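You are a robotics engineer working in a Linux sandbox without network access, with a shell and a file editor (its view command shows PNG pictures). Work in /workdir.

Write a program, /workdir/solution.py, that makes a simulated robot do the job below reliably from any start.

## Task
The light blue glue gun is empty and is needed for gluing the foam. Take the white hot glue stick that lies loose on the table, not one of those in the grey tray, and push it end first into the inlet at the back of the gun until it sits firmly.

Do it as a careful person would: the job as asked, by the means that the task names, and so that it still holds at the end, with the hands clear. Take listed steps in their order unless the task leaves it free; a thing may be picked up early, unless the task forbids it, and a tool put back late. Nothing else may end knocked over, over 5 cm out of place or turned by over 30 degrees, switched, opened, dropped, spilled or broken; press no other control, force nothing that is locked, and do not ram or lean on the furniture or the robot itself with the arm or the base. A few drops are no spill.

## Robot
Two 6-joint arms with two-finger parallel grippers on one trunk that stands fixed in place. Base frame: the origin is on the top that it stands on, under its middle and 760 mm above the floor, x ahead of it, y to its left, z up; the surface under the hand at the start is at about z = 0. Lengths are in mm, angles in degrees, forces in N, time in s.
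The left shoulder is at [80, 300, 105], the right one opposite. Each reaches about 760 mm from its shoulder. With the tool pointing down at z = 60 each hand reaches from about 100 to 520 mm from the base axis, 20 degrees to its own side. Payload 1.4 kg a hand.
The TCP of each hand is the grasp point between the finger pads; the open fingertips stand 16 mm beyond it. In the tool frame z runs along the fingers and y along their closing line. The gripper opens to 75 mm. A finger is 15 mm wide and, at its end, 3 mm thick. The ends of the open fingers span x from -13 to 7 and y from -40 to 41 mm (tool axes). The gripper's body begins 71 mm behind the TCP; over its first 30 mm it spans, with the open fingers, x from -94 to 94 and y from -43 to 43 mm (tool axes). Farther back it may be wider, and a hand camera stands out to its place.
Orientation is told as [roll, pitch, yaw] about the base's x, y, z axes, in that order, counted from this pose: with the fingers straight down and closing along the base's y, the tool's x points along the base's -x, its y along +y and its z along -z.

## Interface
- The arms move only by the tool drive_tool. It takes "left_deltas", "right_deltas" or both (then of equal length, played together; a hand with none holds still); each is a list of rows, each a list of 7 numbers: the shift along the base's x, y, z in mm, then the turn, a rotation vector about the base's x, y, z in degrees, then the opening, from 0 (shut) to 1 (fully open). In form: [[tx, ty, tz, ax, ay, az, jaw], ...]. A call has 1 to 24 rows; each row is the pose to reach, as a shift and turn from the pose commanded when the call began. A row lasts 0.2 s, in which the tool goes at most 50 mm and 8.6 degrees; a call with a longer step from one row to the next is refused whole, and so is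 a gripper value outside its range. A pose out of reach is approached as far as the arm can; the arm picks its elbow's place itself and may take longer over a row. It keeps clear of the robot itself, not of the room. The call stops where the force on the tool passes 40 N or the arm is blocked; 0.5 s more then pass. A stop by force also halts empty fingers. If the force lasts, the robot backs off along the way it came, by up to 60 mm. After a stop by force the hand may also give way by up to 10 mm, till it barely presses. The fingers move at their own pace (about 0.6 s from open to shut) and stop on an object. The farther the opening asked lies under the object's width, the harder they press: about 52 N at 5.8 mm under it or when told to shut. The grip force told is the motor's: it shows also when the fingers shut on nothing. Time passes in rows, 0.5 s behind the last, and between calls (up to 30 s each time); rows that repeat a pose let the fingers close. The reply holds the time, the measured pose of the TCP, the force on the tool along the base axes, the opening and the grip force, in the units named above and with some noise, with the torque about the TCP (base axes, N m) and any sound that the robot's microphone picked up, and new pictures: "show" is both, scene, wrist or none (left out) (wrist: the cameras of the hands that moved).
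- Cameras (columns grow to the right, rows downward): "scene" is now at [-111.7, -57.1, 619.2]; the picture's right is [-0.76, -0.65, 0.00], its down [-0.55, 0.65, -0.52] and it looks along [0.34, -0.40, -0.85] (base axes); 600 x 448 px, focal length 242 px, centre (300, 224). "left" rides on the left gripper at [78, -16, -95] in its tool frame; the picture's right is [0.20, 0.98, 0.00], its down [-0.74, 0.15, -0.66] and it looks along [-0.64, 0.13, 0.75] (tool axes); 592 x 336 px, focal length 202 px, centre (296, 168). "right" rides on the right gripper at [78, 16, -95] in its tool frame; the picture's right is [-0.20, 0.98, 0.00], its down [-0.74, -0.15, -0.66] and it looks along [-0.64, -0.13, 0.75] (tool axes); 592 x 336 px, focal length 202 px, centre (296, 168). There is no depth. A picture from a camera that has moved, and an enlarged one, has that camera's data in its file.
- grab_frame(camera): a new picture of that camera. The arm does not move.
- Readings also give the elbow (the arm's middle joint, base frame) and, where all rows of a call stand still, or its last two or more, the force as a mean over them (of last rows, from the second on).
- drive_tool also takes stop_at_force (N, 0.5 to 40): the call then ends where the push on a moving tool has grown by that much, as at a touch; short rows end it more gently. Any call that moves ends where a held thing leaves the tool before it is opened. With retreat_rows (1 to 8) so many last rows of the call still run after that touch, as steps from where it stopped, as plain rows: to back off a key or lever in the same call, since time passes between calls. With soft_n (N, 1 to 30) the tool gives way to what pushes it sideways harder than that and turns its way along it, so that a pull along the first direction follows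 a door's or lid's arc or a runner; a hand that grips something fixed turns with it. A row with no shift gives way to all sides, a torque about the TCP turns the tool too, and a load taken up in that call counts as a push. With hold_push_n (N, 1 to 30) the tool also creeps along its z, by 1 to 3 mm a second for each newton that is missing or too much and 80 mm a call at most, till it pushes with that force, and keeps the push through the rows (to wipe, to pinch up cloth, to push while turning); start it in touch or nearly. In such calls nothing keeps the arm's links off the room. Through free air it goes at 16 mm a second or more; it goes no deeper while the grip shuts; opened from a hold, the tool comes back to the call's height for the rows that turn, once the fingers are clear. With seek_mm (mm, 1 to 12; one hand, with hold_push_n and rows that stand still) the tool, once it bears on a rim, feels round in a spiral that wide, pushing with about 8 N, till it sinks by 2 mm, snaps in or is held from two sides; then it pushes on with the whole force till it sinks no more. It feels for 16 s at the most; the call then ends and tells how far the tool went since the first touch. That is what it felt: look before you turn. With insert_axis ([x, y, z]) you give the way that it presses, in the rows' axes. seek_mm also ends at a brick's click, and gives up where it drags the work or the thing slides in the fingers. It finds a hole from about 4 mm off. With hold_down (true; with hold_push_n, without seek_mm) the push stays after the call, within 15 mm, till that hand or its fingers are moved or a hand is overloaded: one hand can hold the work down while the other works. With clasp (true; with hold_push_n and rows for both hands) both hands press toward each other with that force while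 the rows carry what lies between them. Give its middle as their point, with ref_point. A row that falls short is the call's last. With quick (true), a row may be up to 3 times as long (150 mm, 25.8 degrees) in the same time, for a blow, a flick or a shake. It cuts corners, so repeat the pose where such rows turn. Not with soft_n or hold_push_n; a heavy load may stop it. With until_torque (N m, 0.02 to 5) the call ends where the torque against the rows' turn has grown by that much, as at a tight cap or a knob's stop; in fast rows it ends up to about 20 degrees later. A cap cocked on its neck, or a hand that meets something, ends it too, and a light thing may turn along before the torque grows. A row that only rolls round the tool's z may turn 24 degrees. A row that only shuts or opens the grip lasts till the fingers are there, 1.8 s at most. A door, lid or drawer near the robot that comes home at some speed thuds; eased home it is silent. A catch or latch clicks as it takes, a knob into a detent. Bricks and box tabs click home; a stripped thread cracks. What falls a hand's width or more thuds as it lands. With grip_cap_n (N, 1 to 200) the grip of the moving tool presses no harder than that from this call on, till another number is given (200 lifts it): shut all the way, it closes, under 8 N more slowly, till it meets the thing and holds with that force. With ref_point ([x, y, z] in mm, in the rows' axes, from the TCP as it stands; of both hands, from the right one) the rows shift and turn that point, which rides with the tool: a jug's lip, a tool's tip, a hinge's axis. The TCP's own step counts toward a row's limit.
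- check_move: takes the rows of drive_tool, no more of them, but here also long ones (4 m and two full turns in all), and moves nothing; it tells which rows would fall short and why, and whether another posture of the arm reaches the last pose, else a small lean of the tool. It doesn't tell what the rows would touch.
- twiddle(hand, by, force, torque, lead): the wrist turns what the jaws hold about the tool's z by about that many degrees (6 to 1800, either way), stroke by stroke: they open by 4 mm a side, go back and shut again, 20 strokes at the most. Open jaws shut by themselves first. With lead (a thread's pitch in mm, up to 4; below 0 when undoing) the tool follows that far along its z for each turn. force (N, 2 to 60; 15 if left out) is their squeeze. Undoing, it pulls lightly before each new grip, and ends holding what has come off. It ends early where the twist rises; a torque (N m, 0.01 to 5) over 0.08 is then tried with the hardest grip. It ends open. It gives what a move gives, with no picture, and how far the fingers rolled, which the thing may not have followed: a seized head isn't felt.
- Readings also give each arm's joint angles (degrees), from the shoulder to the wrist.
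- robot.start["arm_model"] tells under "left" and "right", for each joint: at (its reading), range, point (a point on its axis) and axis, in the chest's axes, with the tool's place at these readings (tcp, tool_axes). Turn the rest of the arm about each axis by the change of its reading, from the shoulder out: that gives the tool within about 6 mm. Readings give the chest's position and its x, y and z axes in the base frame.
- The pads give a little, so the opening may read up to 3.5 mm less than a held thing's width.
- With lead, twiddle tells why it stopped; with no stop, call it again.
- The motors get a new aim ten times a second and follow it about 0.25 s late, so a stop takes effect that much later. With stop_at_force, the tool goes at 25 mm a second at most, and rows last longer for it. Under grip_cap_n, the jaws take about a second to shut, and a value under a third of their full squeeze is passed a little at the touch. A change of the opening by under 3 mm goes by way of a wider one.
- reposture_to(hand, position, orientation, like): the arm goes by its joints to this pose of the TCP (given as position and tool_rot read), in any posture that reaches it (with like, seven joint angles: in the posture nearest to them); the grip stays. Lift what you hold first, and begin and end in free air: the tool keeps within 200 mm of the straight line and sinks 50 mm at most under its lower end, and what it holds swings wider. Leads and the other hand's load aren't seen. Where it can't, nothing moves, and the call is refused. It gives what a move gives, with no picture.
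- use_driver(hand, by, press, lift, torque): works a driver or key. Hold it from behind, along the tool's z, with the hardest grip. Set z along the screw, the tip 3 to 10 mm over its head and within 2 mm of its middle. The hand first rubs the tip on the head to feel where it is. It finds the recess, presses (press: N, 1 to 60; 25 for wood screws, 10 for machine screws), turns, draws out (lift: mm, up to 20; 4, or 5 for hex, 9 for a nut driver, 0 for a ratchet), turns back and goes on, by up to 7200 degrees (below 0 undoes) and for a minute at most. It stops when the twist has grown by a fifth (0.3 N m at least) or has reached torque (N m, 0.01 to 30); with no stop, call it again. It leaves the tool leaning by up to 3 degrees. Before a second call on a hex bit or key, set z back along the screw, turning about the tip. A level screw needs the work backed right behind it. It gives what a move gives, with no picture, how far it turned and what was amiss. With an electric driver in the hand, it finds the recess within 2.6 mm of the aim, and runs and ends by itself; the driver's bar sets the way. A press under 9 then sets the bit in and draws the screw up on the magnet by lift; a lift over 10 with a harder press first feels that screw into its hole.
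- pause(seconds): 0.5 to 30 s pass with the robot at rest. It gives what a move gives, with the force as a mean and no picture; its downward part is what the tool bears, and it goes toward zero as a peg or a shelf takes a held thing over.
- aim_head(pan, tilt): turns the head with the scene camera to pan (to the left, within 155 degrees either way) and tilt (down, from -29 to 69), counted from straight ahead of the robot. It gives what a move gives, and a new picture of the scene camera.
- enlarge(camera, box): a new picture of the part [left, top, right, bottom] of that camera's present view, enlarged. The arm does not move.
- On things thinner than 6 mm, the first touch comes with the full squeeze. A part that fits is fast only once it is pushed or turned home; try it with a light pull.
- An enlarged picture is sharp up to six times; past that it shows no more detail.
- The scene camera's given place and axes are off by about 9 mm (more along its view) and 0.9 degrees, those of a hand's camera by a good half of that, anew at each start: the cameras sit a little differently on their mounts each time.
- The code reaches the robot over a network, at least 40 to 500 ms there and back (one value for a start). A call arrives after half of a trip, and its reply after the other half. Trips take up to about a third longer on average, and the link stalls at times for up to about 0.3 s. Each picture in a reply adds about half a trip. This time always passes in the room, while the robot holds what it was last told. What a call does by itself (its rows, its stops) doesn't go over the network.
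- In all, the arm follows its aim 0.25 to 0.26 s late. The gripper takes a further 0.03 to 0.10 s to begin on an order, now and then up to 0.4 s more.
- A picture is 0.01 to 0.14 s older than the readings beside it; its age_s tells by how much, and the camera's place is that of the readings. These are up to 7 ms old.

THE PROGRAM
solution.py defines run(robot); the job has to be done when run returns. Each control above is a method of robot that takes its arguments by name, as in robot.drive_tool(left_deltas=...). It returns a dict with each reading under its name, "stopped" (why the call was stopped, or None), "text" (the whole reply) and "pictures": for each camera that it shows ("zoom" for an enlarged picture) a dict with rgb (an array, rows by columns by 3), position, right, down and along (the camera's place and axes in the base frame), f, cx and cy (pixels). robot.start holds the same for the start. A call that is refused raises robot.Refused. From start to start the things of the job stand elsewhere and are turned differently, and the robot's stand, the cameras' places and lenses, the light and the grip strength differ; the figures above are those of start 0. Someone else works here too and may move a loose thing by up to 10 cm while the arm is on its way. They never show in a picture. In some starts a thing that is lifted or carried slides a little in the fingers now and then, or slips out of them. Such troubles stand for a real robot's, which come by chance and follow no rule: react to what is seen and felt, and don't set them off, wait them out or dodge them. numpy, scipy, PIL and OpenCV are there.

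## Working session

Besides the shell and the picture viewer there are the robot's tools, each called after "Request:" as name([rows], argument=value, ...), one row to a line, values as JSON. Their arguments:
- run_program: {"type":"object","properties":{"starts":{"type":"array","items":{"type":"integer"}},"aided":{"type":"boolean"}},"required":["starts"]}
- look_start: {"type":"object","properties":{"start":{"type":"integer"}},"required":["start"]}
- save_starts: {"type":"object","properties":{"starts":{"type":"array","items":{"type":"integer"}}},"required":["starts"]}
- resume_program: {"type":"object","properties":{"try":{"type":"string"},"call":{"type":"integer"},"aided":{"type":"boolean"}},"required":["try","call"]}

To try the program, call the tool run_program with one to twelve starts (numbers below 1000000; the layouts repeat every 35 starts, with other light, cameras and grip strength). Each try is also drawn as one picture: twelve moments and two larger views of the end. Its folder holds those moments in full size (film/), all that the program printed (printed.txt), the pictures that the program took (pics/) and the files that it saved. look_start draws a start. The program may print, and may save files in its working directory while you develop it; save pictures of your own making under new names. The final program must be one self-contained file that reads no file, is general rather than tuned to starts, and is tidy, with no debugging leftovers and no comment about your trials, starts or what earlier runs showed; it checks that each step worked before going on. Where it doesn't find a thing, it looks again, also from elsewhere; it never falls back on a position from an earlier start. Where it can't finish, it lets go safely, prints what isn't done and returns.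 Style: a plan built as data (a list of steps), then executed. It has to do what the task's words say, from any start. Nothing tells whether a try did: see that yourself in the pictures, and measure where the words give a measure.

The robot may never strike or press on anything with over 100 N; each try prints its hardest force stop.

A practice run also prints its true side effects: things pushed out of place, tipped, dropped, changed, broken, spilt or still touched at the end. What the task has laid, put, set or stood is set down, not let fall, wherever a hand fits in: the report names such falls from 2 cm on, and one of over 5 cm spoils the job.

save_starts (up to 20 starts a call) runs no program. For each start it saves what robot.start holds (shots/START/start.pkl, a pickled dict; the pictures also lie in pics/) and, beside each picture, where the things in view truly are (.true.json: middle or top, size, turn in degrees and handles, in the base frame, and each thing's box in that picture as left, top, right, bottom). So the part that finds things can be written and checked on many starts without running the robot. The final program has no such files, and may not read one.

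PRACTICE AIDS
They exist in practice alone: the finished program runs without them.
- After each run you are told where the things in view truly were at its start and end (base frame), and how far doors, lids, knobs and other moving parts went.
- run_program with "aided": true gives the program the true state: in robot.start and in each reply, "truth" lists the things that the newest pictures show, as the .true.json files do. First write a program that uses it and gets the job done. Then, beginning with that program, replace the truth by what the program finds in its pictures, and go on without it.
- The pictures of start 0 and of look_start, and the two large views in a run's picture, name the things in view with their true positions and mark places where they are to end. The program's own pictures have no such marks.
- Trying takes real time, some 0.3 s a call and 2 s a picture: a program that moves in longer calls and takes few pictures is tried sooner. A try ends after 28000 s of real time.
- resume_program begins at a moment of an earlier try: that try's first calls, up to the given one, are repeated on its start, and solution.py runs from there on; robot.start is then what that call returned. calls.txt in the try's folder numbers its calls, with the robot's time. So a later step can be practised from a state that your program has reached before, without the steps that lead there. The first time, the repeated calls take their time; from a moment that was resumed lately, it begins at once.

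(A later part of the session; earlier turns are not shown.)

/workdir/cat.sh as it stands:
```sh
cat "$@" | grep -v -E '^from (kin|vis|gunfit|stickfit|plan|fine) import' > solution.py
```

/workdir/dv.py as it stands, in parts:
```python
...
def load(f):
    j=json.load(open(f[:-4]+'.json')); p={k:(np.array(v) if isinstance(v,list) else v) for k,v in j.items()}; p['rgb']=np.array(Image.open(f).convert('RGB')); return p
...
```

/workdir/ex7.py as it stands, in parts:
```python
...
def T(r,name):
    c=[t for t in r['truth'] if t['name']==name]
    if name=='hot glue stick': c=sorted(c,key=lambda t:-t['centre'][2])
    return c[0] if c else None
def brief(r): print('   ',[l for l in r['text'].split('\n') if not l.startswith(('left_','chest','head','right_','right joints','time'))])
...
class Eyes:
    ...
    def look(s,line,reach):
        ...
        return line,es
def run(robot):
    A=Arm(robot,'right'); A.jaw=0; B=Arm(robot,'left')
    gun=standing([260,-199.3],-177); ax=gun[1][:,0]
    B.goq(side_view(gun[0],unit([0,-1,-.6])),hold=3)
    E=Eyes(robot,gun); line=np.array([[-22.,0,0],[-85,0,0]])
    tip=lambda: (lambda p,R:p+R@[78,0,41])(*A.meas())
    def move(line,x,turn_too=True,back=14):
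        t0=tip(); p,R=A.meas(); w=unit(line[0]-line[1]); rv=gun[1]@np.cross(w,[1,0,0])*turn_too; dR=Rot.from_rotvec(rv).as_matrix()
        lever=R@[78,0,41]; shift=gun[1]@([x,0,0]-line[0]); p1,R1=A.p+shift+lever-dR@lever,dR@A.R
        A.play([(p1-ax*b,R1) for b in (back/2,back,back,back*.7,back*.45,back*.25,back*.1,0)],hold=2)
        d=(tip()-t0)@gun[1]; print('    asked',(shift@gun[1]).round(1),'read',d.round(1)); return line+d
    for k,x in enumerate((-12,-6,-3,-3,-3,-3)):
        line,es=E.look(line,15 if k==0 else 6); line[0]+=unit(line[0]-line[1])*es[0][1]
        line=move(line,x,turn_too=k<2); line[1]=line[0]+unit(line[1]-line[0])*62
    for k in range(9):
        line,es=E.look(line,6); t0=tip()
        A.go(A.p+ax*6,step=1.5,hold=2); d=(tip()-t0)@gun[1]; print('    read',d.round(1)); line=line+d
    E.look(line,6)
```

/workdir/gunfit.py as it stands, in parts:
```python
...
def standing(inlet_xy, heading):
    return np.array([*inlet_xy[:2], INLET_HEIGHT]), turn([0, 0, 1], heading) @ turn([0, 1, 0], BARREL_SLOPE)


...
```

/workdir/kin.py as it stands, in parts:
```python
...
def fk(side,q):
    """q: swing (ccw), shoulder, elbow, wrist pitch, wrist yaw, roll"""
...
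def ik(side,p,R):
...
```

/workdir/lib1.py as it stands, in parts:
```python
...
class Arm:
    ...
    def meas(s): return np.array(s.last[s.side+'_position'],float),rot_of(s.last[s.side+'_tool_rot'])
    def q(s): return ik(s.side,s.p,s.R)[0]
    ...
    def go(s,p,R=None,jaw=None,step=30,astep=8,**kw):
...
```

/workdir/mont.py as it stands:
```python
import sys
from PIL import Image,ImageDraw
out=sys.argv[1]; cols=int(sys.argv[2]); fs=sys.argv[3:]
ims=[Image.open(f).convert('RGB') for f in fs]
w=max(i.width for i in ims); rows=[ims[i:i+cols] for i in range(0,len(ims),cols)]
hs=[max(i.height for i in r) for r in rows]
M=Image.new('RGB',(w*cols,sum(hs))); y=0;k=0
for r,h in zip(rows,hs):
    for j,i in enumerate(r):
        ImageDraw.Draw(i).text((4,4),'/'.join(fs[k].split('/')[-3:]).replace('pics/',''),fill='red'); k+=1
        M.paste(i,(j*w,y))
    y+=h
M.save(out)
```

```bash
cd /workdir && head -32 runs/015_start61/printed.txt | cut -c1-260 | sed 's/array//g'
```

```text
[-46.  37.  48.  74. -22.  -0.] [275.  20. 231.] 1.1169363347712629
l cmd [334.8 -70.9 171.3] err [0.8 0.  0.2] [0.3 0.1 0.2] F [-3.6, 2.9, -1.5] gap 75.0 t 34.2
  see [(0.89, 1.0, ([7.1, 7.1])), (0.88, 0.85, ([7.5, 6.6]))] [[-22.0, -2.92, -3.68], [-85.0, -0.59, -3.77]] [[0.9, -0.5], [0.9, 0.3]] | true [322.0, -195.0, 133.0] [245.0, -200.0, 53.0] -177.0 0
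r cmd [ 329.4 -192.4  165.5] err [-0.9  1.8 -0.9] [0.6 0.3 0.3] F [3.3, 1.3, 1.9] gap 5.1 t 38.1
    asked [10.5  2.9  3.7] read [11.8  0.7  3.9]
  see [(0.96, 1.0, ([7.1, 7.1])), (0.87, 0.9, ([7.4, 6.9]))] [[-10.77, -1.78, -0.04], [-72.73, -1.66, -0.14]] [[0.7, -1.1], [0.9, 0.1]] | true [311.0, -195.0, 129.0] [245.0, -200.0, 53.0] -177.0 0
r cmd [ 324.6 -194.3  162.1] err [-1.1  2.4  0.5] [0.7 0.5 0.2] F [3.2, -0.2, 0.5] gap 5.1 t 41.6
    asked [5.9 1.8 0. ] read [5.3 1.  1.5]
  see [(0.96, 1.0, ([7.2, 7.1])), (0.88, 0.96, ([7.4, 6.9]))] [[-6.62, -0.58, 1.47], [-68.62, -0.59, 1.4]] [[0.8, 8.3], [0.7, 10.5]] | true [305.0, -196.0, 127.0] [245.0, -200.0, 53.0] -177.0 0
r cmd [ 329.3 -194.6  163.7] err [-0.  1. -0.] [0.5 0.4 0.2] F [2.4, 0.7, 2.5] gap 5.1 t 45.1
    asked [-4.7  0.6 -1.5] read [-5.3  2.1 -2.6]
  see [(0.96, 0.99, ([7.1, 7.1])), (0.85, 0.98, ([7.3, 7. ]))] [[-3.56, 1.39, -1.11], [-65.56, 1.3, -1.02]] [[0.8, -8.4], [0.9, -6.7]] | true [311.0, -198.0, 128.0] [245.0, -200.0, 53.0] -177.0 0
r cmd [ 321.3 -193.7  159.3] err [-0.   1.9 -0.8] [0.7 0.4 0.2] F [3.0, -0.7, 1.8] gap 5.1 t 48.6
    asked [ 9.  -1.4  1.1] read [ 9.4 -2.4  0.4]
  see [(0.94, 1.0, ([7.2, 7.1])), (0.87, 0.98, ([7.3, 7. ]))] [[-2.54, -0.35, -0.68], [-64.54, -0.53, -0.54]] [[0.7, 4.1], [0.8, 6.5]] | true [303.0, -197.0, 123.0] [245.0, -200.0, 53.0] -177.0 0
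r cmd [ 324.6 -193.8  162.6] err [-0.3  1.9 -0.4] [0.6 0.5 0.2] F [2.8, 1.2, 0.8] gap 5.1 t 52.2
    asked [-4.5  0.3  0.7] read [-4.6  0.3  1.4]
  see [(0.96, 1.0, ([7.2, 7.1])), (0.88, 0.98, ([7.4, 6.9]))] [[-3.05, -0.35, 0.61], [-65.05, -0.55, 0.6]] [[0.8, 4.8], [0.8, 6.8]] | true [306.0, -196.0, 126.0] [245.0, -200.0, 53.0] -177.0 0
r cmd [ 328.8 -193.9  164.9] err [ 0.5  2.4 -0.5] [0.6 0.4 0.2] F [1.9, 0.7, 2.0] gap 5.1 t 55.6
    asked [-4.8  0.3 -0.6] read [-5.4 -0.1 -1.3]
  see [(0.96, 0.98, ([7.1, 7.1])), (0.87, 0.98, ([7.3, 7. ]))] [[-3.6, -0.42, -0.67], [-65.6, -0.72, -0.54]] [[0.8, -8.2], [0.9, -7.2]] | true [311.0, -196.0, 128.0] [245.0, -200.0, 53.0] -177.0 0
r cmd [ 324.  -194.2  161.3] err [ 0.1  1.  -1.1] [0.6 0.4 0.1] F [1.9, 1.1, 2.2] gap 5.1 t 58.5
    read [ 6.7  1.3 -0.3]
  see [(0.96, 1.0, ([7.2, 7.1])), (0.86, 0.99, ([7.3, 7. ]))] [[3.15, 0.84, -0.85], [-58.85, 0.47, -0.73]] [[0.8, -1.7], [0.8, 1.4]] | true [306.0, -197.0, 124.0] [245.0, -200.0, 53.0] -177.0 0
r cmd [ 319.1 -194.5  157.8] err [0.1 2.2 0.2] [0.7 0.4 0.2] F [3.1, 0.8, 1.0] gap 5.1 t 61.3
    read [ 5.2 -1.1  1.1]
  see [(0.93, 1.0, ([7.2, 7.1])), (0.88, 0.99, ([7.3, 7.1]))] [[8.36, -0.0, -0.07], [-53.64, -0.34, 0.1]] [[0.8, -6.7], [0.9, -4.9]] | true [301.0, -197.0, 122.0] [245.0, -200.0, 53.0] -177.0 0
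r cmd [ 314.3 -194.7  154.3] err [0.2 2.4 0.7] [0.7 0.4 0.2] F [2.6, 0.7, 0.7] gap 5.1 t 64.2
    read [ 5.6 -0.2  0.3]
  see [(0.94, 1.0, ([7.2, 7.1])), (0.88, 1.0, ([7.3, 7.2]))] [[13.92, -0.03, 0.25], [-48.08, -0.45, 0.58]] [[0.9, -12.3], [0.9, -10.4]] | true [296.0, -197.0, 119.0] [245.0, -200.0, 53.0] -177.0 0
r cmd [ 309.4 -195.   150.8] err [-0.2  2.1 -0.7] [0.6 0.5 0.2] F [2.0, 0.6, 0.5] gap 5.1 t 67.0
    read [ 7.2  0.4 -0.7]
```

```bash
cd /workdir
tail -12 runs/015_start61/calls.txt | tr '\n' ';'
cat >> kin.py <<'E'
def jacobian(side,q,point):
    """6x6: mm and rad per rad of each joint"""
    p0,R0_,_=fk(side,q); P,R,_=fk(side,q+np.eye(6)*0.01); k=np.radians(0.01)
    return np.hstack([(P+R@point-p0-R0_@point)/k,Rot.from_matrix(R@R0_.T).as_rotvec()/k]).T
E
python3 - <<'E'
s=open('ex7.py').read()
s=s[:s.index('def run(robot)')]+'''def run(robot):
    A=Arm(robot,'right'); A.jaw=0; A.p=np.array([285.2,-196.2,133.1]); A.R=Rot.from_rotvec([-1.1,1.5,-.1],degrees=True).as_matrix()@A.R
    gun=standing([260,-199.3],-177); ax=gun[1][:,0]
    E=Eyes(robot,gun); line=np.array([[30.,0,0],[-40,0,0]]); log=[]
    for k in range(7):
        r=A.go(A.p+ax*5+[0,0,-1],step=1.5,hold=3); qm=ik('right',*A.meas())[0]; dq=A.q()-qm
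        tau=jacobian('right',qm,np.zeros(3)).T@np.r_[np.array(r['right_mean force'])/1000,r['right_moment']]
        print('    dq',dq.round(2),'tau',tau.round(2),'k',(-tau/np.radians(dq)).round(0)); brief(r)
        E.look(line,6)
'''
open('ex7.py','w').write(s)
E
sh cat.sh kin.py lib1.py vis.py gunfit.py fine.py ex7.py
```

```text
57 72.6 s drive_tool;58 72.8 s enlarge;59 73.2 s enlarge;60 75.5 s drive_tool;61 75.6 s enlarge;62 76.0 s enlarge;63 78.3 s drive_tool;64 78.4 s enlarge;65 78.8 s enlarge;66 81.1 s drive_tool;67 81.2 s enlarge;68 81.6 s enlarge;
```

Request:
resume_program(try="015_start61", call=68, aided=true)

```text
start 61: the program ran to its end; ended at 101 s after 22 calls; force stops 0; side effects: glue gun was pushed out of place; glue gun is still touched; glue stick is still touched; picture: runs/016_start61/film.png
truly, at the start (base frame, mm): hot glue stick middle [240.0, -391.0, 3.0], turned -178.0 degrees; glue gun inlet top [227.0, -201.0, 69.0], turned 30.0 degrees; bamboo board middle [361.0, 284.0, 8.0], turned -97.0 degrees; card fence middle [300.0, 300.0, 16.0], turned -126.0 degrees; felt pen middle [301.0, 237.0, 21.0], turned -37.0 degrees; long foam slab middle [565.0, 270.0, 11.0], turned -96.0 degrees; foam crumb middle [545.0, 398.0, 3.0], turned -25.0 degrees; pen cap middle [254.0, 174.0, 22.0], turned -37.0 degrees; foam crumb middle [508.0, 152.0, 3.0], turned -75.0 degrees; craft chick middle [581.0, 436.0, 38.0], turned -104.0 degrees; small foam block middle [538.0, 85.0, 11.0], turned -81.0 degrees; card offcut middle [438.0, 45.0, 0.0], turned -70.0 degrees; foam egg middle [552.0, 515.0, 27.0], turned -160.0 degrees; card offcut middle [410.0, 36.0, 0.0], turned 0.0 degrees; foam wing middle [660.0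, 346.0, 5.0], turned -110.0 degrees; foam wing middle [667.0, 311.0, 5.0], turned 75.0 degrees
truly, at the end (base frame, mm): hot glue stick middle [253.0, -200.0, 86.0], turned 80.0 degrees; glue gun inlet top [157.0, -205.0, 69.0], turned 33.0 degrees; glue gun middle [176.0, -203.0, 53.0], turned -175.0 degrees; glue gun trigger middle [168.0, -204.0, 29.0], turned to -0.0 degrees (shut 0.0, open 24.0); ruler middle [212.0, -90.0, 1.0], turned -87.0 degrees; drip tile middle [330.0, -25.0, 3.0], turned -107.0 degrees; glue gun cord middle [354.0, -330.0, 6.0]; hot glue stick middle [430.0, -85.0, 7.0], turned -5.0 degrees; hot glue stick middle [446.0, -87.0, 7.0], turned -4.0 degrees; glue stick tray middle [455.0, -85.0, 8.0], turned -94.0 degrees; hot glue stick middle [462.0, -85.0, 7.0], turned -3.0 degrees; card offcut middle [410.0, 36.0, 0.0], turned 0.0 degrees; hot glue stick middle [478.0, -87.0, 7.0], turned -5.0 degrees; card offcut middle [438.0, 45.0, 0.0], turned -70.0 degrees; card offcut middle [466.0, 36.0, 0.0], turned 70.0 degrees; felt pen middle [541.0, -109.0, 9.0], turned 179.0 degrees
truly, parts that move: glue gun trigger turns from 0 (shut) to 24 (open) degrees: -0 at the start, -0 to -0 on the way, -0 at the end; wire stand turns from 0 (shut) to 125 (open) degrees: -0 at the start, -0 to -0 on the way, -0 at the end
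 75.  -855.    29.   -31.    30.]
    []
  see [(0.92, 0.94, array([6.8, 6.9])), (0.84, 0.11, array([7.5, 7.7]))] [[30.0, 1.99, -13.96], [-40.0, -4.89, -2.44]] [[0.0, -0.8], [0.4, -6.7]] | true [262.0, -199.0, 97.0] [191.0, -202.0, 53.0] -175.0 0
r cmd [ 273.1 -196.8  121.3] err [7.4 3.7 1.3] [ 1.1 -1.7  0.1] F [3.3, 0.4, 2.5] gap 5.2 t 89.5
    dq [ 0.17  0.07  0.07  1.91 -0.27  0.22] tau [-0.12 -0.69 -1.89 -0.97 -0.11 -0.04] k [  39.  540. 1595.   29.  -22.    9.]
    []
  see [(0.92, 0.81, array([5. , 7.1])), (0.85, 0.12, array([6.4, 6.3]))] [[30.0, -2.62, -4.46], [-40.0, -4.83, -3.94]] [[0.0, 0.4], [-0.0, -22.0]] | true [260.0, -199.0, 94.0] [187.0, -202.0, 53.0] -175.0 0
r cmd [ 269.  -197.   117.3] err [7.7 3.4 3. ] [ 1.2 -1.9  0.1] F [3.5, 0.2, 3.1] gap 5.2 t 92.4
    dq [ 0.28  0.27  0.26  1.76 -0.3   0.35] tau [-0.22 -0.67 -1.66 -0.78 -0.17 -0.01] k [ 45. 140. 364.  26. -33.   2.]
    []
  see [(0.9, 0.78, array([4.5, 7.2])), (0.8, 0.11, array([5.3, 6.9]))] [[30.0, -3.02, -4.99], [-40.0, -4.81, -4.74]] [[0.0, 10.9], [0.0, -22.0]] | true [256.0, -200.0, 93.0] [182.0, -203.0, 53.0] -175.0 0
r cmd [ 265.  -197.3  113.4] err [10.1  3.3  3.2] [ 1.1 -2.2  0.3] F [4.0, -0.6, 6.2] gap 5.6 t 95.3
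    dq [ 0.39  0.03  0.48  2.04 -0.07  0.68] tau [-0.43 -1.   -2.2  -0.74 -0.29 -0.12] k [  63. 2183.  265.   21. -248.   10.]
    []
  see [(0.91, 0.72, array([4.6, 7.2])), (0.82, 0.12, array([6. , 6.5]))] [[30.0, -3.05, -5.38], [-40.0, -5.45, -3.66]] [[0.1, 8.3], [0.0, -22.0]] | true [254.0, -200.0, 90.0] [179.0, -203.0, 53.0] -175.0 0
r cmd [ 261.  -197.5  109.5] err [11.8  3.4  3.5] [ 1.3 -2.8  0.1] F [4.1, 0.4, 4.2] gap 5.6 t 98.2
    dq [0.53 0.27 0.3  2.6  0.02 0.71] tau [-0.34 -0.95 -2.35 -0.96 -0.28 -0.1 ] k [ 37. 200. 454.  21. 731.   8.]
    []
  see [(0.91, 0.58, array([6.6, 6.9])), (0.8, 0.12, array([5.9, 6. ]))] [[30.0, -1.95, -2.64], [-40.0, -5.54, -6.16]] [[0.1, 11.5], [0.0, -22.0]] | true [252.0, -200.0, 88.0] [176.0, -203.0, 53.0] -175.0 0
OFF [ 257. -198.  106.] [ 29. -15. 121.  60.  -9.  24.] ['time: 101.1', 'right_position: [272.6, -194.2, 109.7]', 'right_tool_rot: [-1.3, -19.6, 4.2]', 'right_wrist_force: [5.3, -0.4, 4.9]', 'right_mean force: [5.54, -0.27, 5.42]', 'right_moment: [-0.01, 0.17, 0.08]', 'right_finger_gap: 5.6', 'right_finger_force: 53.1', 'right_joint angles: [28.7, -15.0, 0.0, 120.7, 56.9, 99.2, 23.3]', 'right_elbow: [17.7, -324.4, 361.7]', "right joints allow a turn about the tool's z of: [100.0, -20.0]"] every row is in reach
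```

```bash
cd /workdir && head -12 runs/016_start61/printed.txt | cut -c1-260 | sed 's/array//g'; python3 mont.py my/m.png 3 $(ls runs/016_start61/pics/*zoom.png | sed -n '1p;2p;3p;4p;5p;7p')
```

```text
r cmd [ 281.2 -196.4  129.2] err [7.3 2.  1.8] [ 1.2 -1.5  0. ] F [0.3, -0.8, 0.5] gap 5.1 t 83.2
    dq [ 0.63  0.12  0.17  1.66 -0.56  0.54] tau [-0.27 -0.3  -0.72 -0.41 -0.21 -0.03] k [ 24. 148. 251.  14. -21.   4.]
    []
  see [(0.89, 0.97, ([6.9, 7. ])), (0.84, 0.12, ([18.3,  5.8]))] [[30.0, -4.9, 7.22], [-40.0, -8.03, 9.76]] [[0.0, -3.7], [0.1, -13.9]] | true [269.0, -200.0, 99.0] [199.0, -203.0, 53.0] -175.0 0
r cmd [ 277.1 -196.6  125.2] err [5.  3.6 1.6] [ 1.1 -1.5  0.2] F [3.4, 0.8, 1.9] gap 5.1 t 86.5
    dq [-0.01  0.38 -0.1   1.57 -0.34  0.11] tau [-0.25 -0.5  -1.49 -0.79 -0.18 -0.06] k [-1131.    75.  -855.    29.   -31.    30.]
    []
  see [(0.92, 0.94, ([6.8, 6.9])), (0.84, 0.11, ([7.5, 7.7]))] [[30.0, 1.99, -13.96], [-40.0, -4.89, -2.44]] [[0.0, -0.8], [0.4, -6.7]] | true [262.0, -199.0, 97.0] [191.0, -202.0, 53.0] -175.0 0
r cmd [ 273.1 -196.8  121.3] err [7.4 3.7 1.3] [ 1.1 -1.7  0.1] F [3.3, 0.4, 2.5] gap 5.2 t 89.5
    dq [ 0.17  0.07  0.07  1.91 -0.27  0.22] tau [-0.12 -0.69 -1.89 -0.97 -0.11 -0.04] k [  39.  540. 1595.   29.  -22.    9.]
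    []
  see [(0.92, 0.81, ([5. , 7.1])), (0.85, 0.12, ([6.4, 6.3]))] [[30.0, -2.62, -4.46], [-40.0, -4.83, -3.94]] [[0.0, 0.4], [-0.0, -22.0]] | true [260.0, -199.0, 94.0] [187.0, -202.0, 53.0] -175.0 0
```

View /workdir/my/m.png

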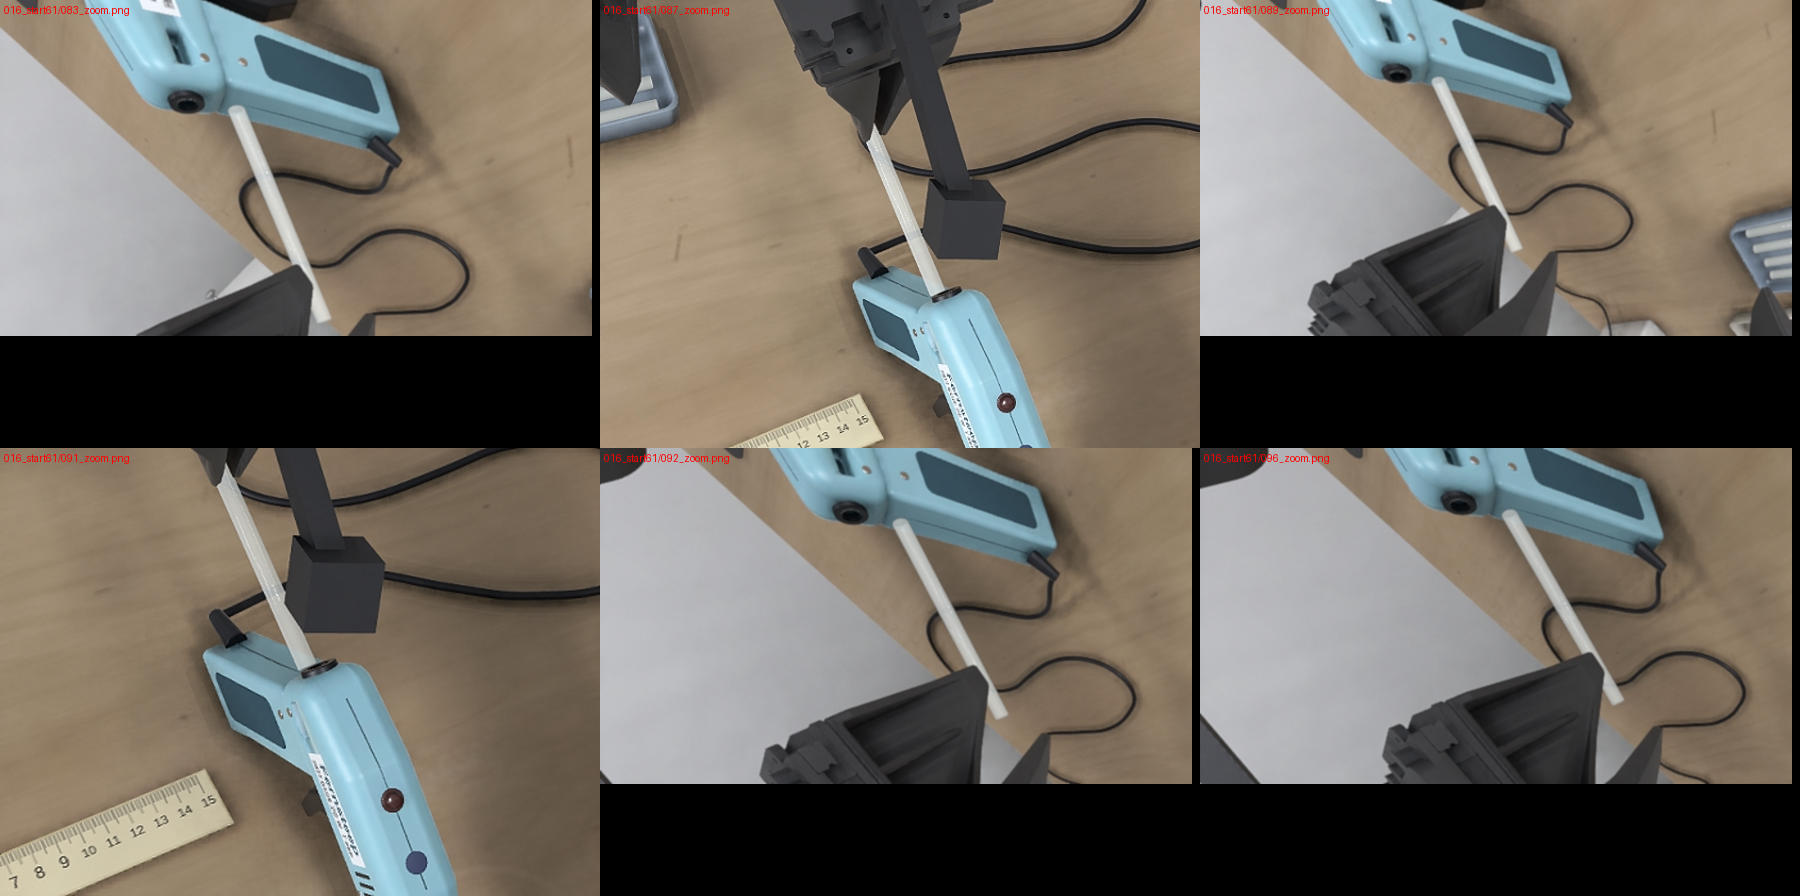

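```bash
cd /workdir
python3 -c "
import pickle,numpy as np
L=pickle.load(open('my/layouts.pkl','rb')); print(L[0])
for k,v in L.items(): print(k,[np.round(x).astype(int).tolist() for x in (v.values() if isinstance(v,dict) else v)],end='; ')
"; ls runs/015_start61/film | head -20; python3 mont.py my/m.png 2 runs/015_start61/film/$(ls runs/015_start61/film | tail -1) runs/015_start61/film/$(ls runs/015_start61/film | tail -2 | head -1) runs/012_start61/pics/002_scene.png runs/012_start61/pics/019_scene.png
```

```text
{'ring': array([ 275.60052176, -207.68978559]), 'yaw': 68.0, 'stick': array([ 106., -120.,    4.]), 'sdir': 90.0}
0 [[276, -208], 68, [106, -120, 4], 90]; 1 [[267, -212], 62, [108, -105, 4], 90]; 2 [[287, -152], -126, [439, -281, 4], 93]; 3 [[353, -137], 82, [167, -95, 4], 90]; 4 [[337, -206], 73, [159, -137, 4], 90]; 5 [[298, -271], -89, [493, -282, 4], 90]; 6 [[277, -130], 84, [89, -91, 4], 87]; 7 [[224, -179], 73, [48, -104, 4], 87]; 8 [[290, -135], -113, [464, -226, 4], 90]; 9 [[224, -194], 178, [200, -384, 4], 90]; 10 [[313, -144], -116, [477, -243, 4], 93]; 11 [[307, -256], 175, [278, -444, 4], 0]; 12 [[286, -134], 55, [140, -10, 4], 90]; 13 [[267, -214], 10, [253, -23, 4], 93]; 14 [[331, -259], -107, [427, -345, 4], 84]; 15 [[337, -211], -94, [526, -242, 4], 111]; 16 [[300, -269], 63, [139, -165, 4], 87]; 17 [[326, -182], 53, [186, -52, 4], 90]; 18 [[283, -209], 64, [120, -107, 4], 90]; 19 [[206, -203], 10, [191, -12, 4], 90]; 20 [[337, -166], -179, [318, -358, 6], 90]; 21 [[247, -96], 90, [56, -78, 4], 90]; 22 [[297, -192], 178, [287, -378, 6], 99]; 23 [[358, -195], -177, [348, -387, 4], 90]; 24 [[341, -153], 71, [167, -72, 4], 93]; 25 [[375, -185], 178, [348, -376, 5], 138]; 26 [[260, -200], 182, [240, -391, 3], 93]; 27 [[327, -94], -134, [450, -241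, 4], 90]; 28 [[292, -168], -97, [479, -211, 4], 90]; 29 [[270, -198], 58, [119, -80, 4], 90]; 30 [[283, -224], -93, [472, -252, 4], 90]; 31 [[254, -100], 93, [62, -94, 4], 90]; 32 [[216, -185], -90, [407, -203, 4], 90]; 33 [[319, -265], 83, [132, -225, 4], 90]; 34 [[282, -184], -168, [304, -374, 5], 135]; 00_29s.png
01_34s.png
02_34s.png
03_42s.png
04_49s.png
05_56s.png
06_56s.png
07_61s.png
08_67s.png
09_73s.png
10_78s.png
11_82s.png
```

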